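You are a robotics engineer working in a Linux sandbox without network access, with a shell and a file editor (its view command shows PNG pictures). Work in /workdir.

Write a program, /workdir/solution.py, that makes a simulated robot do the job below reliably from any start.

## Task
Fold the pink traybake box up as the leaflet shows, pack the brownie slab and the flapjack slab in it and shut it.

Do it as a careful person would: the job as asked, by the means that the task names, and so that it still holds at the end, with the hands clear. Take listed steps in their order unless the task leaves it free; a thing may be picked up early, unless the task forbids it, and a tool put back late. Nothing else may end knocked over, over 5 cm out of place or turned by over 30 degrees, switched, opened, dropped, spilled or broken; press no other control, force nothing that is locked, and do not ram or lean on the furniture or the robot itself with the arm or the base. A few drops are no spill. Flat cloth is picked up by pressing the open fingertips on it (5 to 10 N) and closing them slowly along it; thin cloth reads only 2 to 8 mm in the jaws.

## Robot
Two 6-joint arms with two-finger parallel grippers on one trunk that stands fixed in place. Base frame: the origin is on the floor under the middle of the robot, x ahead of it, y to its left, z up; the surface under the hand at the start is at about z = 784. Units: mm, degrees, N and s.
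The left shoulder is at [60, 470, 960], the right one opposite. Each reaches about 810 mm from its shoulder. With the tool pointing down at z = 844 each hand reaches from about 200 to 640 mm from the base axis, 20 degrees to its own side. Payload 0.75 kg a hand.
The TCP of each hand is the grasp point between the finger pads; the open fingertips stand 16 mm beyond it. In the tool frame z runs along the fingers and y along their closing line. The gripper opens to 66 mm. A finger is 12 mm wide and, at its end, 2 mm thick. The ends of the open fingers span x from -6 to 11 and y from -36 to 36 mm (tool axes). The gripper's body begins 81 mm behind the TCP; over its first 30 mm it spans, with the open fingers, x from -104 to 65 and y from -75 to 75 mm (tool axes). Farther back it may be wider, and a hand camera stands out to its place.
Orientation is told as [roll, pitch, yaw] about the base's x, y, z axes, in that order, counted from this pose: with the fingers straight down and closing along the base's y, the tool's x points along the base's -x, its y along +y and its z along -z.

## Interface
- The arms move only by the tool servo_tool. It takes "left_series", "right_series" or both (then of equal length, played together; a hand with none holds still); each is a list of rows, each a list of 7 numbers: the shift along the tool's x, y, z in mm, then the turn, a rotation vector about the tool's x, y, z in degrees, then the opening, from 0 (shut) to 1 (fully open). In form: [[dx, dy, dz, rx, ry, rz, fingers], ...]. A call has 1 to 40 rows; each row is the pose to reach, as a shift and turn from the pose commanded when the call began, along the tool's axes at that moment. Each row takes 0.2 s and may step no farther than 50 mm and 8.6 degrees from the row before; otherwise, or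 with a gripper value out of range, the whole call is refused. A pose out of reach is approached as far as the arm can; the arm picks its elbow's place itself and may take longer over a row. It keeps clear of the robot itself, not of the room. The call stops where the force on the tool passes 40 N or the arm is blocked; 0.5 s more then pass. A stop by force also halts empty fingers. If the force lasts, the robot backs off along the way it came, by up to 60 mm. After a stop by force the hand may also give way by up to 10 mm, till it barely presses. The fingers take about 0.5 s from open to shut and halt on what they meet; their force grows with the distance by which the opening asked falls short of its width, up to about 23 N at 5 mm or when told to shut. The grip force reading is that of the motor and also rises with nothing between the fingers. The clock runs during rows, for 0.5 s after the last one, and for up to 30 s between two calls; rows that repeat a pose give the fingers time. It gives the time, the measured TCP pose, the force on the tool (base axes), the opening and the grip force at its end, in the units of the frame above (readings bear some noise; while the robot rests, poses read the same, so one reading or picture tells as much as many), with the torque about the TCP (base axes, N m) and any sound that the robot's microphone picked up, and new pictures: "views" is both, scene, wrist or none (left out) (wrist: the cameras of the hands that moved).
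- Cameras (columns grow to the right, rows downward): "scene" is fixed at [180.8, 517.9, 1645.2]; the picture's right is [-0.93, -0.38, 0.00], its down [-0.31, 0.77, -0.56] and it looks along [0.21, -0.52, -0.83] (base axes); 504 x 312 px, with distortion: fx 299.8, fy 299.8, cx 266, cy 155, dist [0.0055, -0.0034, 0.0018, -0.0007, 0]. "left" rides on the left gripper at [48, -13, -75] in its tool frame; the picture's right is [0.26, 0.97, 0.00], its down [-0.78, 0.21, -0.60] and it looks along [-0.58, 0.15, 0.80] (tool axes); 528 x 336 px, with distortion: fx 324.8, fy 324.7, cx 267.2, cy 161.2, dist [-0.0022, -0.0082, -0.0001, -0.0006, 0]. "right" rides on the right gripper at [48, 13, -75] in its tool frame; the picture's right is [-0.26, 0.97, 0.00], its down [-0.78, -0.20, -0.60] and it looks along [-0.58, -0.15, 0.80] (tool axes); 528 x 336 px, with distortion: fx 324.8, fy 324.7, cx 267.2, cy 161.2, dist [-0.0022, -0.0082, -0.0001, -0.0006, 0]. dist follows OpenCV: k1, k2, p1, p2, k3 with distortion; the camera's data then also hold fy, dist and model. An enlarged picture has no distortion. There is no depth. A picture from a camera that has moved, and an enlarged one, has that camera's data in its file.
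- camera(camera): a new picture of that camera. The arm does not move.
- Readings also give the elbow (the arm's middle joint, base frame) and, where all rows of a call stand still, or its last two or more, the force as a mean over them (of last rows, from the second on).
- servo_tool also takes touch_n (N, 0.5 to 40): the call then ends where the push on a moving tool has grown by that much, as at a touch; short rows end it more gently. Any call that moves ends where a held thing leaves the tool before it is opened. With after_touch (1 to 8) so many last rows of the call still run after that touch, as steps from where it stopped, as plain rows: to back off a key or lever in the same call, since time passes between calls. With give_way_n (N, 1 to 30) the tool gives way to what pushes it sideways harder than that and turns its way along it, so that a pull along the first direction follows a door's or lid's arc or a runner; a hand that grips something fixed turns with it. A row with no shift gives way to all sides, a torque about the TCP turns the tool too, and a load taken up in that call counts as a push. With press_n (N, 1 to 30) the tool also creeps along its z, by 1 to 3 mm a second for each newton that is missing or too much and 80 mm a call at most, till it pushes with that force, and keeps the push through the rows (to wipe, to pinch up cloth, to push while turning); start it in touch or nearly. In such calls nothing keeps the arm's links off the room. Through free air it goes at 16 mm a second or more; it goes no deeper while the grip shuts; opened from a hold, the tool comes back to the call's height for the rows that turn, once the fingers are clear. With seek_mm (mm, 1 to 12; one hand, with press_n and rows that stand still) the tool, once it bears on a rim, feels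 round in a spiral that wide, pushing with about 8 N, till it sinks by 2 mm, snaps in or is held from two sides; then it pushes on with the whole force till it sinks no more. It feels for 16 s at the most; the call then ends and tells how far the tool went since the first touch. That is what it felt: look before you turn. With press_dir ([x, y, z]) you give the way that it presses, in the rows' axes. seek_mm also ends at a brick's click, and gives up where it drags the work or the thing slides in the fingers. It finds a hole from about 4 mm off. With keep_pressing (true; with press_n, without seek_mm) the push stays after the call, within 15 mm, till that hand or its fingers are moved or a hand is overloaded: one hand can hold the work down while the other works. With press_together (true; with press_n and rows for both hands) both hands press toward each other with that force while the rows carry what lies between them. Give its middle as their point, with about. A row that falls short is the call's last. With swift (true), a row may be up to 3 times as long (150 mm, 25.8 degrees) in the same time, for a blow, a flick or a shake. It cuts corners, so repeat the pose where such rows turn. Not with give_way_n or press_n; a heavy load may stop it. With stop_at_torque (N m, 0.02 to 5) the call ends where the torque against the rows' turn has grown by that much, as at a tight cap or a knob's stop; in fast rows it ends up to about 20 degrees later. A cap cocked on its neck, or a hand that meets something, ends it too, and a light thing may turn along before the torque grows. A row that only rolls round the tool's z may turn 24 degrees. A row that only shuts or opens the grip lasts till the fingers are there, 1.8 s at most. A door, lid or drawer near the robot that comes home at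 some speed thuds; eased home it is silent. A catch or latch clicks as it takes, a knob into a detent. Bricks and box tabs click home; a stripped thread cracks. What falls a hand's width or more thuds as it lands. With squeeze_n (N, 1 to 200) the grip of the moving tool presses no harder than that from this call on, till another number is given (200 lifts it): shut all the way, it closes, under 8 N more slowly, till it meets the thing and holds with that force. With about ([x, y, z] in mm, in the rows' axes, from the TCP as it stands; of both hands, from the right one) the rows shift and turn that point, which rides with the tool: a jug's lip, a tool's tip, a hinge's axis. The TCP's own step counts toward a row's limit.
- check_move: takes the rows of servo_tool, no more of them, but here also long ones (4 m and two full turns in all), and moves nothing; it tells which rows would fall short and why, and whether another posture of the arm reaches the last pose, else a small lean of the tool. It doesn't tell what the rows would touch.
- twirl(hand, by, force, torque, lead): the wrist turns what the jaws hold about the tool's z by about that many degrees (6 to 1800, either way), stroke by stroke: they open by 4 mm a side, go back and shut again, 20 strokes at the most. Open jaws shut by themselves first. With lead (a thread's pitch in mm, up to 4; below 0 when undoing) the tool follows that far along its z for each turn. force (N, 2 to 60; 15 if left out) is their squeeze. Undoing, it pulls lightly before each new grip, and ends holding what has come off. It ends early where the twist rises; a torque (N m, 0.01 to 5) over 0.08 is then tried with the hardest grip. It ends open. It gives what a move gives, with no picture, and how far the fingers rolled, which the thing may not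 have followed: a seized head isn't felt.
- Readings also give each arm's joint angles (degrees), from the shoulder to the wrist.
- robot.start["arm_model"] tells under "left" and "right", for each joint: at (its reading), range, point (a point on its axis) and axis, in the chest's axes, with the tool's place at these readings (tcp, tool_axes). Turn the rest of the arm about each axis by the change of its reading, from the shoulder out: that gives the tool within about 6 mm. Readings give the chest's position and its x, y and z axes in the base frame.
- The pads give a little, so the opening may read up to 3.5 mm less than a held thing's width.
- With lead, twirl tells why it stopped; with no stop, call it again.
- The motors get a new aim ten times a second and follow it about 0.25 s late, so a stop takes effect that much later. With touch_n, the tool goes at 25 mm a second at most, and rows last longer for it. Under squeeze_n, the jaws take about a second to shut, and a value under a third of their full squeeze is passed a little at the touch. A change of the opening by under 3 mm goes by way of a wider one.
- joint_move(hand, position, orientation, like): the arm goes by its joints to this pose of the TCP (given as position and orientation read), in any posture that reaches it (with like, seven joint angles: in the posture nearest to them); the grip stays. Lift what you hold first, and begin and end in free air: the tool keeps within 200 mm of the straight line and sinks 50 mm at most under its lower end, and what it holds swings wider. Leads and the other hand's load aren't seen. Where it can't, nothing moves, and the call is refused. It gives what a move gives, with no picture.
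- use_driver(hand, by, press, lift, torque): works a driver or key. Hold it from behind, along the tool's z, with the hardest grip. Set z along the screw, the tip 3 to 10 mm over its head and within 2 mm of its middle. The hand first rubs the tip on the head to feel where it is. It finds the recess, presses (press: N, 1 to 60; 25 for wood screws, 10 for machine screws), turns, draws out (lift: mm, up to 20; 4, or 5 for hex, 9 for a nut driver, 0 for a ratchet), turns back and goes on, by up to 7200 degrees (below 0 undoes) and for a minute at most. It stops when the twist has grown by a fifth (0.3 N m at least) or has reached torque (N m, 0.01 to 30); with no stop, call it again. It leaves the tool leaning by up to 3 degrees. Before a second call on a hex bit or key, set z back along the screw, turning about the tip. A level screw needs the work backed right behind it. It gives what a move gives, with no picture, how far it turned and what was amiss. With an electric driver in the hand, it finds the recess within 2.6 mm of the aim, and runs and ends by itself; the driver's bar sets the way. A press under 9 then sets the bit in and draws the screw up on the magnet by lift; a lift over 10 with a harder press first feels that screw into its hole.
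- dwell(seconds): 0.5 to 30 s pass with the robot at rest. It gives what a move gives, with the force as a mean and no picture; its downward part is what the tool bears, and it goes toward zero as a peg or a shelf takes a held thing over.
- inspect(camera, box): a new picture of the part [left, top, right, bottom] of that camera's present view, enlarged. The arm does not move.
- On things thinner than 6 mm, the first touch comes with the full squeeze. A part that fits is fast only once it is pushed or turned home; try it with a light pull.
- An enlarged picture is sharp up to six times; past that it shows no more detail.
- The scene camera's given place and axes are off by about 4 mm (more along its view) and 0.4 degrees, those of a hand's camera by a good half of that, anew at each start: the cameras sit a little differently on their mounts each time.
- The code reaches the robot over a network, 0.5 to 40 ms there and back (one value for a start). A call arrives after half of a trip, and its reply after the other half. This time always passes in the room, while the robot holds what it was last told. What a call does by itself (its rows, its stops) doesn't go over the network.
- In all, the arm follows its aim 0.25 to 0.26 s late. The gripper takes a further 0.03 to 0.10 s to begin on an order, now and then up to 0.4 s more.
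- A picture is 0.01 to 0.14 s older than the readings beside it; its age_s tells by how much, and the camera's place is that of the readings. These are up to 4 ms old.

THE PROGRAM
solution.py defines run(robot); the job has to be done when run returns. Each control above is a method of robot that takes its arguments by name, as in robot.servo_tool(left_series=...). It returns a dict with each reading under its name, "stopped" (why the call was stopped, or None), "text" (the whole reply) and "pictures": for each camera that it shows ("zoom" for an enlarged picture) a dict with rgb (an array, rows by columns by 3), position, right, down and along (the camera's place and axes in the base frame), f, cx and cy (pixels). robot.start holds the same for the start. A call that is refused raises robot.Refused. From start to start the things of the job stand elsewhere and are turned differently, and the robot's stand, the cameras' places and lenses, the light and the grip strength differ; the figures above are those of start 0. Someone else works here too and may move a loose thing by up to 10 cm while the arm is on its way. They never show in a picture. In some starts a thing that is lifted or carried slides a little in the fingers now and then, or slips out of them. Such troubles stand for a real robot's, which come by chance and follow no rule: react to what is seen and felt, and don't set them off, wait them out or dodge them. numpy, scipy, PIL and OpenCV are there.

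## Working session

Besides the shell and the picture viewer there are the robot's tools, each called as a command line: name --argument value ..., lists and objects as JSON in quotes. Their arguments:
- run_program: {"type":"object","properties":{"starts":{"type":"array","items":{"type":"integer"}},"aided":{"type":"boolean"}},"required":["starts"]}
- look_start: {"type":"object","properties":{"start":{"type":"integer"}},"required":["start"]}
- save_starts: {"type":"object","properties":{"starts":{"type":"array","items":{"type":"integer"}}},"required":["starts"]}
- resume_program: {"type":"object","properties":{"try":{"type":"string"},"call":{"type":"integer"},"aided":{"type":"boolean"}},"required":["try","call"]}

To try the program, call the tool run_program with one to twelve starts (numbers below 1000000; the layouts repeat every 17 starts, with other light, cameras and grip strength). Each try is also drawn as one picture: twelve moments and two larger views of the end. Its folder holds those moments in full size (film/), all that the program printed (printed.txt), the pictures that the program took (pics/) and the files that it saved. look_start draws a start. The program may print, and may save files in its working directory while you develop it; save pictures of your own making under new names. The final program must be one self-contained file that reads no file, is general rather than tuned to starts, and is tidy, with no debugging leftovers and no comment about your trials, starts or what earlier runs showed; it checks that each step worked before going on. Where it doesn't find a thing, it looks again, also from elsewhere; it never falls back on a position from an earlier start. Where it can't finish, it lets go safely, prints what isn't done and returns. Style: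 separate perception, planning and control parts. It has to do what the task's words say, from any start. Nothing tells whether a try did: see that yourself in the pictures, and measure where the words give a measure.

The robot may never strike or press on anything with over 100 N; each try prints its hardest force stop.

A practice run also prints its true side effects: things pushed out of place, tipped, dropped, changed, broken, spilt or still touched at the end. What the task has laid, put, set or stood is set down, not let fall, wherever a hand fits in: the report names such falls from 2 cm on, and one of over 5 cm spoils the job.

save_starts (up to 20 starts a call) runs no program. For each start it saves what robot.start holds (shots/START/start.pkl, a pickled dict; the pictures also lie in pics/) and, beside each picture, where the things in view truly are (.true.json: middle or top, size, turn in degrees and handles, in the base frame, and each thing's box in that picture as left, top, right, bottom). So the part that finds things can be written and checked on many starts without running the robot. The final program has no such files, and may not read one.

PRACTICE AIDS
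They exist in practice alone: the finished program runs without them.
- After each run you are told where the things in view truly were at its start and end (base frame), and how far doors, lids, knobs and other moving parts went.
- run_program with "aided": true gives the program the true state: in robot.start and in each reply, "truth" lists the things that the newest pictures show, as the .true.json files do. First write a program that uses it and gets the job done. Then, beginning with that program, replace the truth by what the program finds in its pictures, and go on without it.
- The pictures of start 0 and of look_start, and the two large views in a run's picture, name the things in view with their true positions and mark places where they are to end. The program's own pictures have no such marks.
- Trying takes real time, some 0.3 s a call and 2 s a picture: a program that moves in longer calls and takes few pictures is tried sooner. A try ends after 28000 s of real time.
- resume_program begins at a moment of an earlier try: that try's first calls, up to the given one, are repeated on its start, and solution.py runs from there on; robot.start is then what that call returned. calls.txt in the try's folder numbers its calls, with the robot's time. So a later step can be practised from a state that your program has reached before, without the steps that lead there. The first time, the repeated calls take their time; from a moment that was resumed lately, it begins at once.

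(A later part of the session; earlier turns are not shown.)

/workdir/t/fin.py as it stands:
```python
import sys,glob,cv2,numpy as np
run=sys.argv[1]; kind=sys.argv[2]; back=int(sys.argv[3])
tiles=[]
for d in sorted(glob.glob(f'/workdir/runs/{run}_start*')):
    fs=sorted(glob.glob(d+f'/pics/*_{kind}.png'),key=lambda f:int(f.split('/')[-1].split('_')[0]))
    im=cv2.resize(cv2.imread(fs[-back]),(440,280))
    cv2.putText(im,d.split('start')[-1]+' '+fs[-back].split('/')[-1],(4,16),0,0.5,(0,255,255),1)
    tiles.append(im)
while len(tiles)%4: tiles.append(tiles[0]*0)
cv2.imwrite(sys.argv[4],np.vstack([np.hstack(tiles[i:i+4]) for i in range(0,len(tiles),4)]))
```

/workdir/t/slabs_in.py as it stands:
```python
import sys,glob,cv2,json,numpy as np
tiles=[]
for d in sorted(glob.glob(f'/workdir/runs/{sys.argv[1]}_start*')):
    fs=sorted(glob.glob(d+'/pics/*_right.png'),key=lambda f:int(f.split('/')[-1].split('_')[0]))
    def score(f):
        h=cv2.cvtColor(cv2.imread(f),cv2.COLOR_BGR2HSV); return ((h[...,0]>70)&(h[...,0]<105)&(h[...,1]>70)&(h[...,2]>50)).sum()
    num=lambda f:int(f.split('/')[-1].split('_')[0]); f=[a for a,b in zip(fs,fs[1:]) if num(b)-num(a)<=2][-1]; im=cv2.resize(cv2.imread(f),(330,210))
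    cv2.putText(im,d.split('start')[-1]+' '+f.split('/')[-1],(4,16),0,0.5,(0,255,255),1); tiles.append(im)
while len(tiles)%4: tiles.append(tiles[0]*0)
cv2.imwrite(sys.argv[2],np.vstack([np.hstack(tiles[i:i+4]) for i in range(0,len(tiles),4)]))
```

run_program --starts '[184,185,186,187,188,189,190,191,194,199,200,903795]'

```text
start 184: the program ran to its end; ended at 1228 s after 598 calls; force stops 0; side effects: none; picture: runs/081_start184/film.png
truly, at the start (base frame, mm): pink traybake box middle [383.0, 103.0, 785.0], turned -12.0 degrees; brownie slab middle [419.0, -192.0, 793.0], turned 17.0 degrees; pink traybake box inside top [383.0, 104.0, 787.0], turned -12.0 degrees; flapjack slab middle [585.0, -175.0, 793.0], turned 48.0 degrees; pink traybake box left side middle [274.0, 126.0, 785.0], turned to -0.0 degrees (shut 90.0, open 0.0); pink traybake box left front ear middle [252.0, 26.0, 785.0], turned to -0.0 degrees (shut 90.0, open 0.0); pink traybake box front wall middle [360.0, -1.0, 785.0], turned to -0.0 degrees (shut 90.0, open 0.0); pink traybake box wall top middle [353.0, -33.0, 785.0], turned to -0.0 degrees (shut 90.0, open 0.0); pink traybake box inner wall middle [346.0, -65.0, 785.0], turned to -0.0 degrees (shut 90.0, open 0.0); pink traybake box left back ear middle [296.0, 227.0, 785.0], turned to 0.0 degrees (shut 90.0, open 0.0); pink traybake box back wall middle [405.0, 206.0, 785.0], turned to -0.0 degrees (shut 90.0, open 0.0); pink traybake box right front ear middle [469.0, -22.0, 785.0], turned to -0.0 degrees (shut 90.0, open 0.0); pink traybake box right side middle [491.0, 79.0, 785.0], turned to -0.0 degrees (shut 90.0, open 0.0); pink traybake box right back ear middle [513.0, 179.0, 785.0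], turned to 0.0 degrees (shut 90.0, open 0.0); pink traybake box left lid wing middle [331.0, 330.0, 785.0], turned to 0.0 degrees (shut 90.0, open 0.0); pink traybake box lid middle [427.0, 305.0, 785.0], turned to 0.0 degrees (shut 90.0, open 0.0)
truly, at the end (base frame, mm): pink traybake box middle [401.0, -58.0, 785.0], turned 1.0 degrees; brownie slab middle [372.0, -56.0, 796.0], turned -90.0 degrees; pink traybake box wall top middle [403.0, -131.0, 844.0], turned to 91.0 degrees (shut 90.0, open 0.0); pink traybake box front wall middle [403.0, -134.0, 815.0], turned to 89.5 degrees (shut 90.0, open 0.0); bundled apron middle [418.0, 752.0, 844.0], turned -82.0 degrees; pink traybake box inner wall middle [403.0, -127.0, 815.0], turned to 88.3 degrees (shut 90.0, open 0.0); pink traybake box lid flap middle [402.0, -123.0, 813.0], turned to 85.3 degrees (shut 90.0, open 0.0); bundled apron middle [420.0, 765.0, 806.0], turned -90.0 degrees; pink traybake box lid middle [401.0, -50.0, 841.0], turned to 94.5 degrees (shut 90.0, open 0.0); pink traybake box left side middle [320.0, -59.0, 815.0], turned to 89.7 degrees (shut 90.0, open 0.0); pink traybake box left lid wing middle [326.0, -54.0, 818.0], turned to 94.5 degrees (shut 90.0, open 0.0)
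truly, parts that move: pink traybake box left side turns from 90 (shut) to 0 (open) degrees: -0 at the start, -0 to 146.2 on the way, 89.7 at the end; pink traybake box left front ear turns from 90 (shut) to 0 (open) degrees: -0 at the start, -27.4 to 146.2 on the way, 89.6 at the end; pink traybake box front wall turns from 90 (shut) to 0 (open) degrees: -0 at the start, -1.5 to 90.4 on the way, 89.5 at the end; pink traybake box wall top turns from 90 (shut) to 0 (open) degrees: -0 at the start, -0.1 to 97.4 on the way, 91 at the end; pink traybake box inner wall turns from 90 (shut) to 0 (open) degrees: -0 at the start, -0 to 106.4 on the way, 88.3 at the end; pink traybake box left back ear turns from 90 (shut) to 0 (open) degrees: 0 at the start, -27.3 to 146 on the way, 89.5 at the end; pink traybake box back wall turns from 90 (shut) to 0 (open) degrees: -0 at the start, -0.2 to 90.4 on the way, 88 at the end; pink traybake box right front ear turns from 90 (shut) to 0 (open) degrees: -0 at the start, -54.6 to 154.1 on the way, 89.6 at the end
The box is folded, packed and shut.

start 185: the program ran to its end; ended at 1156 s after 578 calls; force stops 0; side effects: none; picture: runs/081_start185/film.png
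truly, at the start (base frame, mm): pink traybake box middle [439.0, 98.0, 785.0], turned -8.0 degrees; brownie slab middle [360.0, -165.0, 793.0], turned 13.0 degrees; pink traybake box inside top [439.0, 100.0, 787.0], turned -8.0 degrees; flapjack slab middle [609.0, -148.0, 793.0], turned -152.0 degrees; pink traybake box left back ear middle [343.0, 215.0, 785.0], turned to 0.0 degrees (shut 90.0, open 0.0); pink traybake box back wall middle [453.0, 203.0, 785.0], turned to -0.0 degrees (shut 90.0, open 0.0); pink traybake box left side middle [329.0, 113.0, 785.0], turned to -0.0 degrees (shut 90.0, open 0.0); pink traybake box left lid wing middle [369.0, 320.0, 785.0], turned to 0.0 degrees (shut 90.0, open 0.0); pink traybake box lid middle [467.0, 303.0, 785.0], turned to 0.0 degrees (shut 90.0, open 0.0); pink traybake box left front ear middle [315.0, 11.0, 785.0], turned to -0.0 degrees (shut 90.0, open 0.0); pink traybake box right back ear middle [563.0, 185.0, 785.0], turned to 0.0 degrees (shut 90.0, open 0.0); pink traybake box front wall middle [424.0, -7.0, 785.0], turned to -0.0 degrees (shut 90.0, open 0.0); pink traybake box right side middle [549.0, 83.0, 785.0], turned to -0.0 degrees (shut 90.0, open 0.0); pink traybake box right lid wing middle [566.0, 293.0, 785.0], turned to 0.0 degrees (shut 90.0, open 0.0); pink traybake box wall top middle [420.0, -40.0, 785.0], turned to -0.0 degrees (shut 90.0, open 0.0); pink traybake box lid flap middle [480.0, 399.0, 785.0], turned to 0.0 degrees (shut 90.0, open 0.0)
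truly, at the end (base frame, mm): pink traybake box middle [400.0, -56.0, 785.0], turned -1.0 degrees; pink traybake box wall top middle [399.0, -129.0, 844.0], turned to 90.4 degrees (shut 90.0, open 0.0); pink traybake box left front ear middle [347.0, -128.0, 815.0], turned to 89.6 degrees (shut 90.0, open 0.0); pink traybake box front wall middle [399.0, -132.0, 815.0], turned to 89.5 degrees (shut 90.0, open 0.0); pink traybake box inner wall middle [399.0, -125.0, 815.0], turned to 88.9 degrees (shut 90.0, open 0.0); pink traybake box lid flap middle [399.0, -121.0, 814.0], turned to 85.8 degrees (shut 90.0, open 0.0); pink traybake box lid middle [400.0, -49.0, 841.0], turned to 94.0 degrees (shut 90.0, open 0.0); pink traybake box left side middle [318.0, -55.0, 815.0], turned to 89.6 degrees (shut 90.0, open 0.0); pink traybake box left lid wing middle [325.0, -50.0, 819.0], turned to 94.6 degrees (shut 90.0, open 0.0)
truly, parts that move: pink traybake box left back ear turns from 90 (shut) to 0 (open) degrees: 0 at the start, -31.2 to 146.6 on the way, 89.5 at the end; pink traybake box back wall turns from 90 (shut) to 0 (open) degrees: -0 at the start, -0.1 to 90.4 on the way, 88 at the end; pink traybake box left side turns from 90 (shut) to 0 (open) degrees: -0 at the start, -0 to 147.7 on the way, 89.6 at the end; pink traybake box left lid wing turns from 90 (shut) to 0 (open) degrees: 0 at the start, 0 to 158.9 on the way, 94.6 at the end; pink traybake box lid turns from 90 (shut) to 0 (open) degrees: 0 at the start, -0.1 to 94 on the way, 94 at the end; pink traybake box left front ear turns from 90 (shut) to 0 (open) degrees: -0 at the start, -31.3 to 145.8 on the way, 89.6 at the end; pink traybake box right back ear turns from 90 (shut) to 0 (open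) degrees: 0 at the start, -27.9 to 145.1 on the way, 89.5 at the end; pink traybake box front wall turns from 90 (shut) to 0 (open) degrees: -0 at the start, -0.2 to 90.4 on the way, 89.5 at the end
The box is folded, packed and shut.

start 186: the program ran to its end; ended at 1237 s after 620 calls; force stops 0; side effects: none; picture: runs/081_start186/film.png
truly, at the start (base frame, mm): pink traybake box middle [464.0, 130.0, 785.0], turned 36.0 degrees; brownie slab middle [349.0, -106.0, 793.0], turned -64.0 degrees; pink traybake box inside top [463.0, 131.0, 787.0], turned 36.0 degrees; flapjack slab middle [648.0, -100.0, 793.0], turned 64.0 degrees; pink traybake box back wall middle [401.0, 216.0, 785.0], turned to -0.0 degrees (shut 90.0, open 0.0); pink traybake box left back ear middle [314.0, 147.0, 785.0], turned to 0.0 degrees (shut 90.0, open 0.0); pink traybake box lid middle [342.0, 297.0, 785.0], turned to -0.0 degrees (shut 90.0, open 0.0); pink traybake box left lid wing middle [260.0, 242.0, 785.0], turned to 0.0 degrees (shut 90.0, open 0.0); pink traybake box left side middle [374.0, 64.0, 785.0], turned to -0.0 degrees (shut 90.0, open 0.0); pink traybake box right back ear middle [493.0, 278.0, 785.0], turned to 0.0 degrees (shut 90.0, open 0.0); pink traybake box right lid wing middle [420.0, 359.0, 785.0], turned to 0.0 degrees (shut 90.0, open 0.0); pink traybake box lid flap middle [285.0, 375.0, 785.0], turned to 0.0 degrees (shut 90.0, open 0.0); pink traybake box right side middle [554.0, 195.0, 785.0], turned to -0.0 degrees (shut 90.0, open 0.0); pink traybake box front wall middle [526.0, 44.0, 785.0], turned to -0.0 degrees (shut 90.0, open 0.0); pink traybake box left front ear middle [435.0, -18.0, 785.0],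 turned to -0.0 degrees (shut 90.0, open 0.0); pink traybake box wall top middle [546.0, 17.0, 785.0], turned to -0.0 degrees (shut 90.0, open 0.0)
truly, at the end (base frame, mm): pink traybake box middle [403.0, -49.0, 785.0], turned 0.0 degrees; brownie slab middle [369.0, -44.0, 796.0], turned -93.0 degrees; pink traybake box inside top [403.0, -47.0, 787.0], turned 0.0 degrees; flapjack slab middle [431.0, -47.0, 796.0], turned 89.0 degrees; pink traybake box wall top middle [403.0, -123.0, 844.0], turned to 88.3 degrees (shut 90.0, open 0.0); pink traybake box front wall middle [403.0, -126.0, 815.0], turned to 89.5 degrees (shut 90.0, open 0.0); pink traybake box inner wall middle [403.0, -119.0, 815.0], turned to 91.0 degrees (shut 90.0, open 0.0); pink traybake box lid flap middle [403.0, -114.0, 818.0], turned to 87.1 degrees (shut 90.0, open 0.0); bundled apron middle [468.0, 802.0, 844.0], turned -82.0 degrees; pink traybake box lid middle [403.0, -42.0, 843.0], turned to 92.7 degrees (shut 90.0, open 0.0); pink traybake box left side middle [321.0, -49.0, 815.0], turned to 89.4 degrees (shut 90.0, open 0.0); pink traybake box left lid wing middle [328.0, -45.0, 821.0], turned to 93.3 degrees (shut 90.0, open 0.0)
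truly, parts that move: pink traybake box back wall turns from 90 (shut) to 0 (open) degrees: -0 at the start, -0.6 to 90.4 on the way, 87.9 at the end; pink traybake box left back ear turns from 90 (shut) to 0 (open) degrees: 0 at the start, -27.9 to 144.9 on the way, 89.5 at the end; pink traybake box lid turns from 90 (shut) to 0 (open) degrees: -0 at the start, -0.1 to 92.7 on the way, 92.7 at the end; pink traybake box left lid wing turns from 90 (shut) to 0 (open) degrees: 0 at the start, 0 to 157.3 on the way, 93.3 at the end; pink traybake box left side turns from 90 (shut) to 0 (open) degrees: -0 at the start, -0 to 146.7 on the way, 89.4 at the end; pink traybake box right back ear turns from 90 (shut) to 0 (open) degrees: 0 at the start, -27.9 to 145.4 on the way, 89.5 at the end; pink traybake box right lid wing turns from 90 (shut) to 0 (open) degrees: 0 at the start, 0 to 157.1 on the way, 93.4 at the end; pink traybake box lid flap turns from 90 (shut) to 0 (open) degrees: 0 at the start, 0 to 111.9 on the way, 87.1 at the end
The box is folded, packed and shut.

start 187: the program ran to its end; ended at 1197 s after 597 calls; force stops 0; side effects: none; picture: runs/081_start187/film.png
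truly, at the start (base frame, mm): pink traybake box middle [486.0, 55.0, 785.0], turned 19.0 degrees; brownie slab middle [382.0, -228.0, 793.0], turned 172.0 degrees; pink traybake box inside top [486.0, 57.0, 787.0], turned 19.0 degrees; flapjack slab middle [531.0, -239.0, 793.0], turned -131.0 degrees; pink traybake box left back ear middle [348.0, 115.0, 785.0], turned to 0.0 degrees (shut 90.0, open 0.0); pink traybake box left side middle [381.0, 18.0, 785.0], turned to -0.0 degrees (shut 90.0, open 0.0); pink traybake box back wall middle [451.0, 155.0, 785.0], turned to -0.0 degrees (shut 90.0, open 0.0); pink traybake box left lid wing middle [323.0, 221.0, 785.0], turned to 0.0 degrees (shut 90.0, open 0.0); pink traybake box lid middle [418.0, 251.0, 785.0], turned to 0.0 degrees (shut 90.0, open 0.0); pink traybake box left front ear middle [416.0, -79.0, 785.0], turned to -0.0 degrees (shut 90.0, open 0.0); pink traybake box front wall middle [522.0, -45.0, 785.0], turned to -0.0 degrees (shut 90.0, open 0.0); pink traybake box right back ear middle [557.0, 189.0, 785.0], turned to 0.0 degrees (shut 90.0, open 0.0); pink traybake box right side middle [591.0, 92.0, 785.0], turned to -0.0 degrees (shut 90.0, open 0.0); pink traybake box lid flap middle [386.0, 341.0, 785.0], turned to 0.0 degrees (shut 90.0, open 0.0); pink traybake box wall top middle [532.0, -76.0, 785.0], turned to -0.0 degrees (shut 90.0, open 0.0); pink traybake box right lid wing middle [510.0, 287.0, 785.0], turned to 0.0 degrees (shut 90.0, open 0.0)
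truly, at the end (base frame, mm): pink traybake box middle [411.0, -53.0, 785.0], turned 0.0 degrees; bundled apron middle [468.0, 702.0, 844.0], turned -82.0 degrees; pink traybake box wall top middle [412.0, -126.0, 844.0], turned to 90.1 degrees (shut 90.0, open 0.0); pink traybake box front wall middle [412.0, -130.0, 815.0], turned to 89.5 degrees (shut 90.0, open 0.0); pink traybake box inner wall middle [412.0, -123.0, 815.0], turned to 89.2 degrees (shut 90.0, open 0.0); pink traybake box lid flap middle [412.0, -118.0, 813.0], turned to 85.4 degrees (shut 90.0, open 0.0); pink traybake box lid middle [411.0, -46.0, 841.0], turned to 94.4 degrees (shut 90.0, open 0.0); pink traybake box left side middle [330.0, -53.0, 815.0], turned to 89.7 degrees (shut 90.0, open 0.0); pink traybake box left lid wing middle [336.0, -49.0, 819.0], turned to 94.5 degrees (shut 90.0, open 0.0)
truly, parts that move: pink traybake box left back ear turns from 90 (shut) to 0 (open) degrees: 0 at the start, -27.9 to 146.8 on the way, 89.5 at the end; pink traybake box left side turns from 90 (shut) to 0 (open) degrees: -0 at the start, -0 to 147 on the way, 89.7 at the end; pink traybake box back wall turns from 90 (shut) to 0 (open) degrees: -0 at the start, -0.5 to 90.4 on the way, 88 at the end; pink traybake box left lid wing turns from 90 (shut) to 0 (open) degrees: 0 at the start, 0 to 159.2 on the way, 94.5 at the end; pink traybake box lid turns from 90 (shut) to 0 (open) degrees: 0 at the start, -0.1 to 94.4 on the way, 94.4 at the end; pink traybake box left front ear turns from 90 (shut) to 0 (open) degrees: -0 at the start, -27.9 to 146 on the way, 89.6 at the end; pink traybake box front wall turns from 90 (shut) to 0 (open) degrees: -0 at the start, -0.6 to 90.4 on the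 way, 89.5 at the end; pink traybake box right back ear turns from 90 (shut) to 0 (open) degrees: 0 at the start, -27.9 to 146.8 on the way, 89.5 at the end
The box is folded, packed and shut.

start 188: the program ran to its end; ended at 1245 s after 627 calls; force stops 1, the hardest at 40 N; side effects: none; picture: runs/081_start188/film.png
truly, at the start (base frame, mm): pink traybake box middle [423.0, 185.0, 785.0], turned -28.0 degrees; brownie slab middle [377.0, -137.0, 793.0], turned -18.0 degrees; pink traybake box inside top [424.0, 187.0, 787.0], turned -28.0 degrees; flapjack slab middle [548.0, -92.0, 793.0], turned 26.0 degrees; pink traybake box inner wall middle [343.0, 33.0, 785.0], turned to -0.0 degrees (shut 90.0, open 0.0); pink traybake box left side middle [325.0, 237.0, 785.0], turned to -0.0 degrees (shut 90.0, open 0.0); pink traybake box wall top middle [358.0, 62.0, 785.0], turned to -0.0 degrees (shut 90.0, open 0.0); pink traybake box left back ear middle [373.0, 328.0, 785.0], turned to 0.0 degrees (shut 90.0, open 0.0); pink traybake box left front ear middle [277.0, 146.0, 785.0], turned to -0.0 degrees (shut 90.0, open 0.0); pink traybake box front wall middle [374.0, 91.0, 785.0], turned to -0.0 degrees (shut 90.0, open 0.0); pink traybake box right front ear middle [474.0, 43.0, 785.0], turned to -0.0 degrees (shut 90.0, open 0.0); pink traybake box back wall middle [472.0, 279.0, 785.0], turned to -0.0 degrees (shut 90.0, open 0.0); pink traybake box right side middle [522.0, 133.0, 785.0], turned to -0.0 degrees (shut 90.0, open 0.0); pink traybake box left lid wing middle [433.0, 418.0, 785.0], turned to 0.0 degrees (shut 90.0, open 0.0); pink traybake box right back ear middle [569.0, 224.0, 785.0], turned to 0.0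 degrees (shut 90.0, open 0.0); pink traybake box lid middle [519.0, 369.0, 785.0], turned to 0.0 degrees (shut 90.0, open 0.0)
truly, at the end (base frame, mm): pink traybake box middle [397.0, -53.0, 785.0], turned 1.0 degrees; brownie slab middle [368.0, -53.0, 796.0], turned -90.0 degrees; pink traybake box wall top middle [398.0, -127.0, 844.0], turned to 88.9 degrees (shut 90.0, open 0.0); pink traybake box left front ear middle [346.0, -127.0, 815.0], turned to 89.6 degrees (shut 90.0, open 0.0); pink traybake box front wall middle [398.0, -130.0, 815.0], turned to 89.5 degrees (shut 90.0, open 0.0); pink traybake box inner wall middle [398.0, -123.0, 815.0], turned to 90.4 degrees (shut 90.0, open 0.0); pink traybake box lid flap middle [398.0, -118.0, 813.0], turned to 85.2 degrees (shut 90.0, open 0.0); bundled apron middle [418.0, 802.0, 844.0], turned -82.0 degrees; pink traybake box lid middle [397.0, -46.0, 841.0], turned to 94.6 degrees (shut 90.0, open 0.0); pink traybake box left side middle [316.0, -55.0, 815.0], turned to 89.7 degrees (shut 90.0, open 0.0); pink traybake box left lid wing middle [323.0, -50.0, 818.0], turned to 96.3 degrees (shut 90.0, open 0.0); bundled apron middle [420.0, 815.0, 806.0], turned -90.0 degrees
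truly, parts that move: pink traybake box inner wall turns from 90 (shut) to 0 (open) degrees: -0 at the start, -0 to 103 on the way, 90.4 at the end; pink traybake box left side turns from 90 (shut) to 0 (open) degrees: -0 at the start, -0 to 153.7 on the way, 89.7 at the end; pink traybake box wall top turns from 90 (shut) to 0 (open) degrees: -0 at the start, -0 to 97.3 on the way, 88.9 at the end; pink traybake box left back ear turns from 90 (shut) to 0 (open) degrees: 0 at the start, -54.5 to 146.3 on the way, 89.6 at the end; pink traybake box left front ear turns from 90 (shut) to 0 (open) degrees: -0 at the start, -54.6 to 146.1 on the way, 89.6 at the end; pink traybake box front wall turns from 90 (shut) to 0 (open) degrees: -0 at the start, -0.2 to 90.4 on the way, 89.5 at the end; pink traybake box right front ear turns from 90 (shut) to 0 (open) degrees: -0 at the start, -28.1 to 149.9 on the way, 89.6 at the end; pink traybake box back wall turns from 90 (shut) to 0 (open) degrees: -0 at the start, -0.1 to 90.4 on the way, 88 at the end
Trouble while trying to fold the near side: stopped in row 9 (left hand): the force on the tool passed its limit at 40 N (the readings are from after the stop); the commanded pose is now the measured one
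The box is folded, packed and shut.

start 189: the program ran to its end; ended at 1170 s after 582 calls; force stops 0; side effects: none; picture: runs/081_start189/film.png
truly, at the start (base frame, mm): pink traybake box middle [366.0, 107.0, 785.0], turned 7.0 degrees; brownie slab middle [354.0, -156.0, 793.0], turned 9.0 degrees; pink traybake box inside top [366.0, 109.0, 787.0], turned 7.0 degrees; flapjack slab middle [516.0, -170.0, 793.0], turned -22.0 degrees; pink traybake box left side middle [256.0, 93.0, 785.0], turned to -0.0 degrees (shut 90.0, open 0.0); pink traybake box back wall middle [353.0, 213.0, 785.0], turned to -0.0 degrees (shut 90.0, open 0.0); pink traybake box front wall middle [380.0, 2.0, 785.0], turned to -0.0 degrees (shut 90.0, open 0.0); pink traybake box left back ear middle [243.0, 195.0, 785.0], turned to 0.0 degrees (shut 90.0, open 0.0); pink traybake box left front ear middle [269.0, -9.0, 785.0], turned to -0.0 degrees (shut 90.0, open 0.0); pink traybake box right side middle [476.0, 121.0, 785.0], turned to -0.0 degrees (shut 90.0, open 0.0); pink traybake box wall top middle [384.0, -31.0, 785.0], turned to -0.0 degrees (shut 90.0, open 0.0); pink traybake box right back ear middle [463.0, 223.0, 785.0], turned to 0.0 degrees (shut 90.0, open 0.0); pink traybake box right front ear middle [489.0, 20.0, 785.0], turned to -0.0 degrees (shut 90.0, open 0.0); pink traybake box inner wall middle [388.0, -63.0, 785.0], turned to -0.0 degrees (shut 90.0, open 0.0); pink traybake box lid middle [340.0, 313.0, 785.0], turned to 0.0 degrees (shut 90.0, open 0.0); pink traybake box left lid wing middle [241.0, 304.0, 785.0], turned to 0.0 degrees (shut 90.0, open 0.0)
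truly, at the end (base frame, mm): pink traybake box middle [400.0, -54.0, 785.0], turned 0.0 degrees; brownie slab middle [365.0, -52.0, 796.0], turned -92.0 degrees; pink traybake box inside top [400.0, -52.0, 787.0], turned 0.0 degrees; pink traybake box wall top middle [400.0, -128.0, 844.0], turned to 90.7 degrees (shut 90.0, open 0.0); pink traybake box left front ear middle [347.0, -127.0, 815.0], turned to 89.6 degrees (shut 90.0, open 0.0); bundled apron middle [418.0, 752.0, 844.0], turned -82.0 degrees; pink traybake box front wall middle [400.0, -131.0, 815.0], turned to 89.5 degrees (shut 90.0, open 0.0); pink traybake box inner wall middle [400.0, -124.0, 815.0], turned to 88.6 degrees (shut 90.0, open 0.0); pink traybake box lid flap middle [400.0, -119.0, 813.0], turned to 85.4 degrees (shut 90.0, open 0.0); bundled apron middle [420.0, 765.0, 806.0], turned -90.0 degrees; pink traybake box lid middle [400.0, -47.0, 841.0], turned to 94.4 degrees (shut 90.0, open 0.0); pink traybake box left side middle [318.0, -54.0, 815.0], turned to 89.7 degrees (shut 90.0, open 0.0); pink traybake box left lid wing middle [324.0, -50.0, 818.0], turned to 94.2 degrees (shut 90.0, open 0.0)
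truly, parts that move: pink traybake box left side turns from 90 (shut) to 0 (open) degrees: -0 at the start, -0 to 148.2 on the way, 89.7 at the end; pink traybake box back wall turns from 90 (shut) to 0 (open) degrees: -0 at the start, -0.4 to 90.4 on the way, 88 at the end; pink traybake box front wall turns from 90 (shut) to 0 (open) degrees: -0 at the start, -0.3 to 90.4 on the way, 89.5 at the end; pink traybake box left back ear turns from 90 (shut) to 0 (open) degrees: 0 at the start, -33.3 to 146 on the way, 89.5 at the end; pink traybake box left front ear turns from 90 (shut) to 0 (open) degrees: -0 at the start, -33.4 to 145.1 on the way, 89.6 at the end; pink traybake box right side turns from 90 (shut) to 0 (open) degrees: -0 at the start, -0 to 147.9 on the way, 89.7 at the end; pink traybake box wall top turns from 90 (shut) to 0 (open) degrees: -0 at the start, -0 to 96.6 on the way, 90.7 at the end; pink traybake box right back ear turns from 90 (shut) to 0 (open) degrees: 0 at the start, -31.6 to 145 on the way, 89.5 at the end
The box is folded, packed and shut.

start 190: the program ran to its end; ended at 1169 s after 576 calls; force stops 0; side effects: none; picture: runs/081_start190/film.png
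truly, at the start (base frame, mm): pink traybake box middle [488.0, 165.0, 785.0], turned 7.0 degrees; brownie slab middle [420.0, -198.0, 793.0], turned -69.0 degrees; pink traybake box inside top [488.0, 167.0, 787.0], turned 7.0 degrees; flapjack slab middle [669.0, -210.0, 793.0], turned -129.0 degrees; pink traybake box left side middle [378.0, 151.0, 785.0], turned to -0.0 degrees (shut 90.0, open 0.0); pink traybake box left back ear middle [365.0, 253.0, 785.0], turned to 0.0 degrees (shut 90.0, open 0.0); pink traybake box back wall middle [475.0, 271.0, 785.0], turned to -0.0 degrees (shut 90.0, open 0.0); pink traybake box left front ear middle [391.0, 50.0, 785.0], turned to -0.0 degrees (shut 90.0, open 0.0); pink traybake box left lid wing middle [364.0, 362.0, 785.0], turned to 0.0 degrees (shut 90.0, open 0.0); pink traybake box front wall middle [502.0, 60.0, 785.0], turned to -0.0 degrees (shut 90.0, open 0.0); pink traybake box lid middle [463.0, 371.0, 785.0], turned to 0.0 degrees (shut 90.0, open 0.0); pink traybake box wall top middle [506.0, 27.0, 785.0], turned to -0.0 degrees (shut 90.0, open 0.0); pink traybake box right side middle [599.0, 179.0, 785.0], turned to -0.0 degrees (shut 90.0, open 0.0); pink traybake box right back ear middle [586.0, 281.0, 785.0], turned to 0.0 degrees (shut 90.0, open 0.0); pink traybake box inner wall middle [510.0, -5.0, 785.0], turned to 0.0 degrees (shut 90.0, open 0.0); pink traybake box right front ear middle [611.0, 77.0, 785.0], turned to -0.0 degrees (shut 90.0, open 0.0)
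truly, at the end (base frame, mm): pink traybake box middle [402.0, -59.0, 785.0], turned 0.0 degrees; brownie slab middle [373.0, -56.0, 796.0], turned -91.0 degrees; flapjack slab middle [430.0, -57.0, 796.0], turned -91.0 degrees; bundled apron middle [468.0, 702.0, 844.0], turned -82.0 degrees; pink traybake box wall top middle [401.0, -133.0, 844.0], turned to 91.3 degrees (shut 90.0, open 0.0); pink traybake box front wall middle [401.0, -136.0, 815.0], turned to 89.5 degrees (shut 90.0, open 0.0); pink traybake box inner wall middle [401.0, -129.0, 815.0], turned to 88.0 degrees (shut 90.0, open 0.0); bundled apron middle [470.0, 715.0, 806.0], turned -90.0 degrees; pink traybake box lid flap middle [401.0, -124.0, 814.0], turned to 85.7 degrees (shut 90.0, open 0.0); pink traybake box lid middle [402.0, -52.0, 841.0], turned to 94.1 degrees (shut 90.0, open 0.0); pink traybake box left side middle [320.0, -58.0, 815.0], turned to 89.6 degrees (shut 90.0, open 0.0); pink traybake box left lid wing middle [326.0, -54.0, 819.0], turned to 94.0 degrees (shut 90.0, open 0.0); pink traybake box right side middle [483.0, -60.0, 815.0], turned to 89.6 degrees (shut 90.0, open 0.0)
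truly, parts that move: pink traybake box left side turns from 90 (shut) to 0 (open) degrees: -0 at the start, -0 to 148.6 on the way, 89.6 at the end; pink traybake box left back ear turns from 90 (shut) to 0 (open) degrees: 0 at the start, -35.1 to 145.9 on the way, 89.5 at the end; pink traybake box back wall turns from 90 (shut) to 0 (open) degrees: -0 at the start, -0.6 to 90.4 on the way, 88 at the end; pink traybake box left front ear turns from 90 (shut) to 0 (open) degrees: -0 at the start, -35.2 to 144.7 on the way, 89.6 at the end; pink traybake box left lid wing turns from 90 (shut) to 0 (open) degrees: 0 at the start, 0 to 158.3 on the way, 94 at the end; pink traybake box front wall turns from 90 (shut) to 0 (open) degrees: -0 at the start, -0.2 to 90.4 on the way, 89.5 at the end; pink traybake box lid turns from 90 (shut) to 0 (open) degrees: 0 at the start, -0.1 to 94.1 on the way, 94.1 at the end; pink traybake box wall top turns from 90 (shut) to 0 (open) degrees: -0 at the start, -0 to 97.3 on the way, 91.3 at the end
The box is folded, packed and shut.

start 191: the program ran to its end; ended at 1155 s after 573 calls; force stops 0; side effects: none; picture: runs/081_start191/film.png
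truly, at the start (base frame, mm): pink traybake box middle [433.0, 104.0, 785.0], turned -10.0 degrees; brownie slab middle [402.0, -182.0, 793.0], turned -17.0 degrees; pink traybake box inside top [434.0, 106.0, 787.0], turned -10.0 degrees; flapjack slab middle [556.0, -166.0, 793.0], turned 112.0 degrees; pink traybake box left side middle [324.0, 124.0, 785.0], turned to -0.0 degrees (shut 90.0, open 0.0); pink traybake box left back ear middle [343.0, 225.0, 785.0], turned to 0.0 degrees (shut 90.0, open 0.0); pink traybake box left front ear middle [306.0, 23.0, 785.0], turned to -0.0 degrees (shut 90.0, open 0.0); pink traybake box back wall middle [453.0, 209.0, 785.0], turned to -0.0 degrees (shut 90.0, open 0.0); pink traybake box front wall middle [414.0, 0.0, 785.0], turned to -0.0 degrees (shut 90.0, open 0.0); pink traybake box wall top middle [408.0, -33.0, 785.0], turned to -0.0 degrees (shut 90.0, open 0.0); pink traybake box left lid wing middle [374.0, 329.0, 785.0], turned to 0.0 degrees (shut 90.0, open 0.0); pink traybake box inner wall middle [402.0, -65.0, 785.0], turned to -0.0 degrees (shut 90.0, open 0.0); pink traybake box right side middle [543.0, 84.0, 785.0], turned to -0.0 degrees (shut 90.0, open 0.0); pink traybake box lid middle [471.0, 308.0, 785.0], turned to 0.0 degrees (shut 90.0, open 0.0); pink traybake box right back ear middle [561.0, 185.0, 785.0], turned to 0.0 degrees (shut 90.0, open 0.0); pink traybake box right front ear middle [524.0, -17.0, 785.0], turned to -0.0 degrees (shut 90.0, open 0.0)
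truly, at the end (base frame, mm): pink traybake box middle [400.0, -61.0, 785.0], turned 0.0 degrees; brownie slab middle [367.0, -59.0, 796.0], turned -90.0 degrees; pink traybake box inside top [400.0, -59.0, 787.0], turned 0.0 degrees; flapjack slab middle [427.0, -59.0, 796.0], turned 90.0 degrees; pink traybake box wall top middle [401.0, -135.0, 844.0], turned to 90.3 degrees (shut 90.0, open 0.0); pink traybake box front wall middle [401.0, -138.0, 815.0], turned to 89.5 degrees (shut 90.0, open 0.0); bundled apron middle [368.0, 752.0, 844.0], turned -82.0 degrees; pink traybake box inner wall middle [401.0, -131.0, 815.0], turned to 89.0 degrees (shut 90.0, open 0.0); pink traybake box lid flap middle [401.0, -126.0, 815.0], turned to 86.2 degrees (shut 90.0, open 0.0); bundled apron middle [370.0, 765.0, 806.0], turned -90.0 degrees; pink traybake box lid middle [400.0, -54.0, 842.0], turned to 93.7 degrees (shut 90.0, open 0.0); pink traybake box left side middle [319.0, -61.0, 815.0], turned to 89.5 degrees (shut 90.0, open 0.0); pink traybake box left lid wing middle [326.0, -57.0, 820.0], turned to 96.5 degrees (shut 90.0, open 0.0); pink traybake box right lid wing middle [476.0, -57.0, 819.0], turned to 94.4 degrees (shut 90.0, open 0.0); pink traybake box right side middle [482.0, -61.0, 815.0], turned to 89.5 degrees (shut 90.0, open 0.0)
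truly, parts that move: pink traybake box left side turns from 90 (shut) to 0 (open) degrees: -0 at the start, -0 to 147.7 on the way, 89.5 at the end; pink traybake box left back ear turns from 90 (shut) to 0 (open) degrees: 0 at the start, -30.9 to 145.8 on the way, 89.5 at the end; pink traybake box left front ear turns from 90 (shut) to 0 (open) degrees: -0 at the start, -31 to 145.1 on the way, 89.6 at the end; pink traybake box back wall turns from 90 (shut) to 0 (open) degrees: -0 at the start, -0.3 to 90.4 on the way, 88 at the end; pink traybake box front wall turns from 90 (shut) to 0 (open) degrees: -0 at the start, -0.2 to 90.4 on the way, 89.5 at the end; pink traybake box wall top turns from 90 (shut) to 0 (open) degrees: -0 at the start, -0 to 97.3 on the way, 90.3 at the end; pink traybake box left lid wing turns from 90 (shut) to 0 (open) degrees: 0 at the start, 0 to 162.5 on the way, 96.5 at the end; pink traybake box inner wall turns from 90 (shut) to 0 (open) degrees: -0 at the start, -0 to 108.9 on the way, 89 at the end
The box is folded, packed and shut.

start 194: the program ran to its end; ended at 1174 s after 588 calls; force stops 0; side effects: none; picture: runs/081_start194/film.png
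truly, at the start (base frame, mm): pink traybake box middle [369.0, 90.0, 785.0], turned -27.0 degrees; brownie slab middle [280.0, -239.0, 793.0], turned -98.0 degrees; pink traybake box inside top [369.0, 91.0, 787.0], turned -27.0 degrees; flapjack slab middle [533.0, -222.0, 793.0], turned -16.0 degrees; pink traybake box left side middle [269.0, 140.0, 785.0], turned to -0.0 degrees (shut 90.0, open 0.0); pink traybake box front wall middle [321.0, -5.0, 785.0], turned to -0.0 degrees (shut 90.0, open 0.0); pink traybake box back wall middle [417.0, 185.0, 785.0], turned to -0.0 degrees (shut 90.0, open 0.0); pink traybake box left front ear middle [223.0, 48.0, 785.0], turned to -0.0 degrees (shut 90.0, open 0.0); pink traybake box left back ear middle [316.0, 231.0, 785.0], turned to 0.0 degrees (shut 90.0, open 0.0); pink traybake box wall top middle [306.0, -34.0, 785.0], turned to -0.0 degrees (shut 90.0, open 0.0); pink traybake box right side middle [468.0, 40.0, 785.0], turned to -0.0 degrees (shut 90.0, open 0.0); pink traybake box inner wall middle [291.0, -63.0, 785.0], turned to -0.0 degrees (shut 90.0, open 0.0); pink traybake box right front ear middle [421.0, -52.0, 785.0], turned to -0.0 degrees (shut 90.0, open 0.0); pink traybake box right back ear middle [514.0, 131.0, 785.0], turned to 0.0 degrees (shut 90.0, open 0.0); pink traybake box lid middle [462.0, 275.0, 785.0], turned to 0.0 degrees (shut 90.0, open 0.0); pink traybake box left lid wing middle [375.0, 323.0, 785.0], turned to 0.0 degrees (shut 90.0, open 0.0)
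truly, at the end (base frame, mm): pink traybake box middle [395.0, -57.0, 785.0], turned 1.0 degrees; brownie slab middle [367.0, -57.0, 796.0], turned -89.0 degrees; flapjack slab middle [424.0, -54.0, 796.0], turned 91.0 degrees; bundled apron middle [368.0, 702.0, 844.0], turned -82.0 degrees; bundled apron middle [370.0, 715.0, 806.0], turned -90.0 degrees; pink traybake box wall top middle [397.0, -131.0, 844.0], turned to 89.0 degrees (shut 90.0, open 0.0); pink traybake box front wall middle [397.0, -134.0, 815.0], turned to 89.5 degrees (shut 90.0, open 0.0); pink traybake box inner wall middle [397.0, -127.0, 815.0], turned to 90.3 degrees (shut 90.0, open 0.0); pink traybake box lid flap middle [397.0, -122.0, 818.0], turned to 87.4 degrees (shut 90.0, open 0.0); pink traybake box lid middle [395.0, -50.0, 844.0], turned to 92.4 degrees (shut 90.0, open 0.0); pink traybake box left side middle [314.0, -59.0, 815.0], turned to 89.3 degrees (shut 90.0, open 0.0); pink traybake box left lid wing middle [320.0, -55.0, 821.0], turned to 93.0 degrees (shut 90.0, open 0.0)
truly, parts that move: pink traybake box left side turns from 90 (shut) to 0 (open) degrees: -0 at the start, -0 to 146.9 on the way, 89.3 at the end; pink traybake box front wall turns from 90 (shut) to 0 (open) degrees: -0 at the start, -0.3 to 90.4 on the way, 89.5 at the end; pink traybake box back wall turns from 90 (shut) to 0 (open) degrees: -0 at the start, -0.3 to 90.4 on the way, 87.9 at the end; pink traybake box left front ear turns from 90 (shut) to 0 (open) degrees: -0 at the start, -27.9 to 145.5 on the way, 89.6 at the end; pink traybake box left back ear turns from 90 (shut) to 0 (open) degrees: 0 at the start, -27.9 to 145.9 on the way, 89.5 at the end; pink traybake box wall top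 turns from 90 (shut) to 0 (open) degrees: -0 at the start, -0 to 96 on the way, 89 at the end; pink traybake box right side turns from 90 (shut) to 0 (open) degrees: -0 at the start, -0 to 146.1 on the way, 89.3 at the end; pink traybake box inner wall turns from 90 (shut) to 0 (open) degrees: -0 at the start, -0 to 105 on the way, 90.3 at the end
The box is folded, packed and shut.

start 199: the program ran to its end; ended at 1227 s after 610 calls; force stops 0; side effects: none; picture: runs/081_start199/film.png
truly, at the start (base frame, mm): pink traybake box middle [472.0, 204.0, 785.0], turned 31.0 degrees; brownie slab middle [359.0, -60.0, 793.0], turned 11.0 degrees; pink traybake box inside top [471.0, 206.0, 787.0], turned 31.0 degrees; flapjack slab middle [492.0, -80.0, 793.0], turned 17.0 degrees; pink traybake box left back ear middle [324.0, 234.0, 785.0], turned to 0.0 degrees (shut 90.0, open 0.0); pink traybake box left lid wing middle [278.0, 333.0, 785.0], turned to 0.0 degrees (shut 90.0, open 0.0); pink traybake box back wall middle [417.0, 295.0, 785.0], turned to -0.0 degrees (shut 90.0, open 0.0); pink traybake box left side middle [377.0, 147.0, 785.0], turned to -0.0 degrees (shut 90.0, open 0.0); pink traybake box lid middle [365.0, 381.0, 785.0], turned to 0.0 degrees (shut 90.0, open 0.0); pink traybake box left front ear middle [431.0, 59.0, 785.0], turned to -0.0 degrees (shut 90.0, open 0.0); pink traybake box lid flap middle [315.0, 464.0, 785.0], turned to 0.0 degrees (shut 90.0, open 0.0); pink traybake box right back ear middle [514.0, 350.0, 785.0], turned to 0.0 degrees (shut 90.0, open 0.0); pink traybake box right lid wing middle [448.0, 436.0, 785.0], turned to 0.0 degrees (shut 90.0, open 0.0); pink traybake box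 right side middle [567.0, 262.0, 785.0], turned to -0.0 degrees (shut 90.0, open 0.0); pink traybake box front wall middle [528.0, 114.0, 785.0], turned to -0.0 degrees (shut 90.0, open 0.0); pink traybake box inner wall middle [562.0, 58.0, 785.0], turned to -0.0 degrees (shut 90.0, open 0.0)
truly, at the end (base frame, mm): pink traybake box middle [403.0, -55.0, 785.0], turned 2.0 degrees; pink traybake box wall top middle [405.0, -129.0, 844.0], turned to 89.6 degrees (shut 90.0, open 0.0); pink traybake box front wall middle [405.0, -132.0, 815.0], turned to 89.5 degrees (shut 90.0, open 0.0); pink traybake box inner wall middle [405.0, -125.0, 815.0], turned to 89.7 degrees (shut 90.0, open 0.0); pink traybake box lid flap middle [405.0, -120.0, 813.0], turned to 85.4 degrees (shut 90.0, open 0.0); pink traybake box lid middle [403.0, -48.0, 841.0], turned to 94.4 degrees (shut 90.0, open 0.0); pink traybake box left side middle [321.0, -58.0, 815.0], turned to 89.7 degrees (shut 90.0, open 0.0); pink traybake box left lid wing middle [328.0, -53.0, 819.0], turned to 94.8 degrees (shut 90.0, open 0.0)
truly, parts that move: pink traybake box left back ear turns from 90 (shut) to 0 (open) degrees: 0 at the start, -29.7 to 146.6 on the way, 89.5 at the end; pink traybake box left lid wing turns from 90 (shut) to 0 (open) degrees: 0 at the start, 0 to 160.5 on the way, 94.8 at the end; pink traybake box back wall turns from 90 (shut) to 0 (open) degrees: -0 at the start, -1 to 90.4 on the way, 88 at the end; pink traybake box left side turns from 90 (shut) to 0 (open) degrees: -0 at the start, -0 to 147.4 on the way, 89.7 at the end; pink traybake box lid turns from 90 (shut) to 0 (open) degrees: 0 at the start, -0.1 to 94.4 on the way, 94.4 at the end; pink traybake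 box left front ear turns from 90 (shut) to 0 (open) degrees: -0 at the start, -29.7 to 146.3 on the way, 89.6 at the end; pink traybake box lid flap turns from 90 (shut) to 0 (open) degrees: 0 at the start, 0 to 112.6 on the way, 85.4 at the end; pink traybake box right back ear turns from 90 (shut) to 0 (open) degrees: 0 at the start, -33 to 146.6 on the way, 89.5 at the end
The box is folded, packed and shut.

start 200: the program ran to its end; ended at 1180 s after 583 calls; force stops 0; side effects: none; picture: runs/081_start200/film.png
truly, at the start (base frame, mm): pink traybake box middle [423.0, 193.0, 785.0], turned -2.0 degrees; brownie slab middle [308.0, -47.0, 793.0], turned 98.0 degrees; pink traybake box inside top [423.0, 195.0, 787.0], turned -2.0 degrees; flapjack slab middle [595.0, -38.0, 793.0], turned -132.0 degrees; pink traybake box left side middle [312.0, 196.0, 785.0], turned to -0.0 degrees (shut 90.0, open 0.0); pink traybake box left back ear middle [315.0, 299.0, 785.0], turned to 0.0 degrees (shut 90.0, open 0.0); pink traybake box back wall middle [426.0, 299.0, 785.0], turned to -0.0 degrees (shut 90.0, open 0.0); pink traybake box left front ear middle [309.0, 94.0, 785.0], turned to -0.0 degrees (shut 90.0, open 0.0); pink traybake box left lid wing middle [330.0, 407.0, 785.0], turned to 0.0 degrees (shut 90.0, open 0.0); pink traybake box front wall middle [420.0, 87.0, 785.0], turned to -0.0 degrees (shut 90.0, open 0.0); pink traybake box lid middle [429.0, 400.0, 785.0], turned to 0.0 degrees (shut 90.0, open 0.0); pink traybake box right side middle [534.0, 190.0, 785.0], turned to -0.0 degrees (shut 90.0, open 0.0); pink traybake box right back ear middle [537.0, 293.0, 785.0], turned to 0.0 degrees (shut 90.0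, open 0.0); pink traybake box wall top middle [419.0, 54.0, 785.0], turned to -0.0 degrees (shut 90.0, open 0.0); pink traybake box inner wall middle [418.0, 22.0, 785.0], turned to -0.0 degrees (shut 90.0, open 0.0); pink traybake box right lid wing middle [529.0, 401.0, 785.0], turned to 0.0 degrees (shut 90.0, open 0.0)
truly, at the end (base frame, mm): pink traybake box middle [406.0, -58.0, 785.0], turned 1.0 degrees; pink traybake box wall top middle [406.0, -131.0, 844.0], turned to 90.2 degrees (shut 90.0, open 0.0); pink traybake box front wall middle [406.0, -134.0, 815.0], turned to 89.5 degrees (shut 90.0, open 0.0); pink traybake box inner wall middle [406.0, -127.0, 815.0], turned to 89.1 degrees (shut 90.0, open 0.0); pink traybake box lid flap middle [406.0, -123.0, 815.0], turned to 86.0 degrees (shut 90.0, open 0.0); pink traybake box lid middle [406.0, -51.0, 842.0], turned to 93.8 degrees (shut 90.0, open 0.0); pink traybake box left side middle [324.0, -58.0, 815.0], turned to 89.6 degrees (shut 90.0, open 0.0); pink traybake box left lid wing middle [331.0, -54.0, 819.0], turned to 95.1 degrees (shut 90.0, open 0.0)
truly, parts that move: pink traybake box left side turns from 90 (shut) to 0 (open) degrees: -0 at the start, -0 to 147.9 on the way, 89.6 at the end; pink traybake box left back ear turns from 90 (shut) to 0 (open) degrees: 0 at the start, -31.7 to 146.2 on the way, 89.5 at the end; pink traybake box back wall turns from 90 (shut) to 0 (open) degrees: -0 at the start, -0.6 to 90.4 on the way, 88 at the end; pink traybake box left front ear turns from 90 (shut) to 0 (open) degrees: -0 at the start, -31.8 to 145.5 on the way, 89.6 at the end; pink traybake box left lid wing turns from 90 (shut) to 0 (open) degrees: 0 at the start, 0 to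 160.4 on the way, 95.1 at the end; pink traybake box front wall turns from 90 (shut) to 0 (open) degrees: -0 at the start, -0.2 to 90.4 on the way, 89.5 at the end; pink traybake box lid turns from 90 (shut) to 0 (open) degrees: 0 at the start, -0.1 to 93.8 on the way, 93.8 at the end; pink traybake box right side turns from 90 (shut) to 0 (open) degrees: -0 at the start, -0 to 145.8 on the way, 89.6 at the end
The box is folded, packed and shut.

start 903795: the program ran to its end; ended at 1212 s after 589 calls; force stops 0; side effects: none; picture: runs/081_start903795/film.png
truly, at the start (base frame, mm): pink traybake box middle [369.0, 90.0, 785.0], turned -27.0 degrees; brownie slab middle [280.0, -239.0, 793.0], turned -98.0 degrees; pink traybake box inside top [369.0, 91.0, 787.0], turned -27.0 degrees; flapjack slab middle [533.0, -222.0, 793.0], turned -16.0 degrees; pink traybake box left side middle [269.0, 140.0, 785.0], turned to -0.0 degrees (shut 90.0, open 0.0); pink traybake box front wall middle [321.0, -5.0, 785.0], turned to -0.0 degrees (shut 90.0, open 0.0); pink traybake box back wall middle [417.0, 185.0, 785.0], turned to -0.0 degrees (shut 90.0, open 0.0); pink traybake box left front ear middle [223.0, 48.0, 785.0], turned to -0.0 degrees (shut 90.0, open 0.0); pink traybake box wall top middle [306.0, -34.0, 785.0], turned to -0.0 degrees (shut 90.0, open 0.0); pink traybake box right side middle [468.0, 40.0, 785.0], turned to -0.0 degrees (shut 90.0, open 0.0); pink traybake box left back ear middle [316.0, 231.0, 785.0], turned to 0.0 degrees (shut 90.0, open 0.0); pink traybake box inner wall middle [291.0, -63.0, 785.0], turned to -0.0 degrees (shut 90.0, open 0.0); pink traybake box right front ear middle [421.0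, -52.0, 785.0], turned to -0.0 degrees (shut 90.0, open 0.0); pink traybake box right back ear middle [514.0, 131.0, 785.0], turned to 0.0 degrees (shut 90.0, open 0.0); pink traybake box lid middle [462.0, 275.0, 785.0], turned to 0.0 degrees (shut 90.0, open 0.0); pink traybake box left lid wing middle [375.0, 323.0, 785.0], turned to 0.0 degrees (shut 90.0, open 0.0)
truly, at the end (base frame, mm): pink traybake box middle [392.0, -58.0, 785.0], turned 0.0 degrees; brownie slab middle [366.0, -54.0, 796.0], turned -90.0 degrees; bundled apron middle [368.0, 702.0, 844.0], turned -82.0 degrees; bundled apron middle [370.0, 715.0, 806.0], turned -90.0 degrees; pink traybake box wall top middle [392.0, -131.0, 844.0], turned to 90.6 degrees (shut 90.0, open 0.0); pink traybake box front wall middle [392.0, -134.0, 815.0], turned to 89.5 degrees (shut 90.0, open 0.0); pink traybake box inner wall middle [392.0, -127.0, 815.0], turned to 88.8 degrees (shut 90.0, open 0.0); pink traybake box lid flap middle [392.0, -123.0, 813.0], turned to 85.4 degrees (shut 90.0, open 0.0); pink traybake box lid middle [392.0, -50.0, 841.0], turned to 94.4 degrees (shut 90.0, open 0.0); pink traybake box left side middle [310.0, -58.0, 815.0], turned to 89.7 degrees (shut 90.0, open 0.0); pink traybake box left lid wing middle [317.0, -53.0, 818.0], turned to 94.4 degrees (shut 90.0, open 0.0)
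truly, parts that move: pink traybake box left side turns from 90 (shut) to 0 (open) degrees: -0 at the start, -0 to 147.2 on the way, 89.7 at the end; pink traybake box front wall turns from 90 (shut) to 0 (open) degrees: -0 at the start, -0.2 to 90.4 on the way, 89.5 at the end; pink traybake box back wall turns from 90 (shut) to 0 (open) degrees: -0 at the start, -0.1 to 90.4 on the way, 88 at the end; pink traybake box left front ear turns from 90 (shut) to 0 (open) degrees: -0 at the start, -28.8 to 146.3 on the way, 89.6 at the end; pink traybake box wall top turns from 90 (shut) to 0 (open) degrees: -0 at the start, -0 to 96.9 on the way, 90.6 at the end; pink traybake box right side turns from 90 (shut) to 0 (open) degrees: -0 at the start, -0 to 147.1 on the way, 89.7 at the end; pink traybake box left back ear turns from 90 (shut) to 0 (open) degrees: 0 at the start, -28.7 to 145 on the way, 89.5 at the end; pink traybake box inner wall turns from 90 (shut) to 0 (open) degrees: -0 at the start, -0 to 105.5 on the way, 88.8 at the end
The box is folded, packed and shut.
```

```bash
cd /workdir && cmp <(cat src/*.py) solution.py && echo same && wc solution.py && python3 t/fin.py 081 left 1 pics/f1.png; python3 t/slabs_in.py 081 pics/f2.png; ls pics | tail -3
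```

```text
same
  2115  11839 102012 solution.py
m.png
m1.png
m2.png
```

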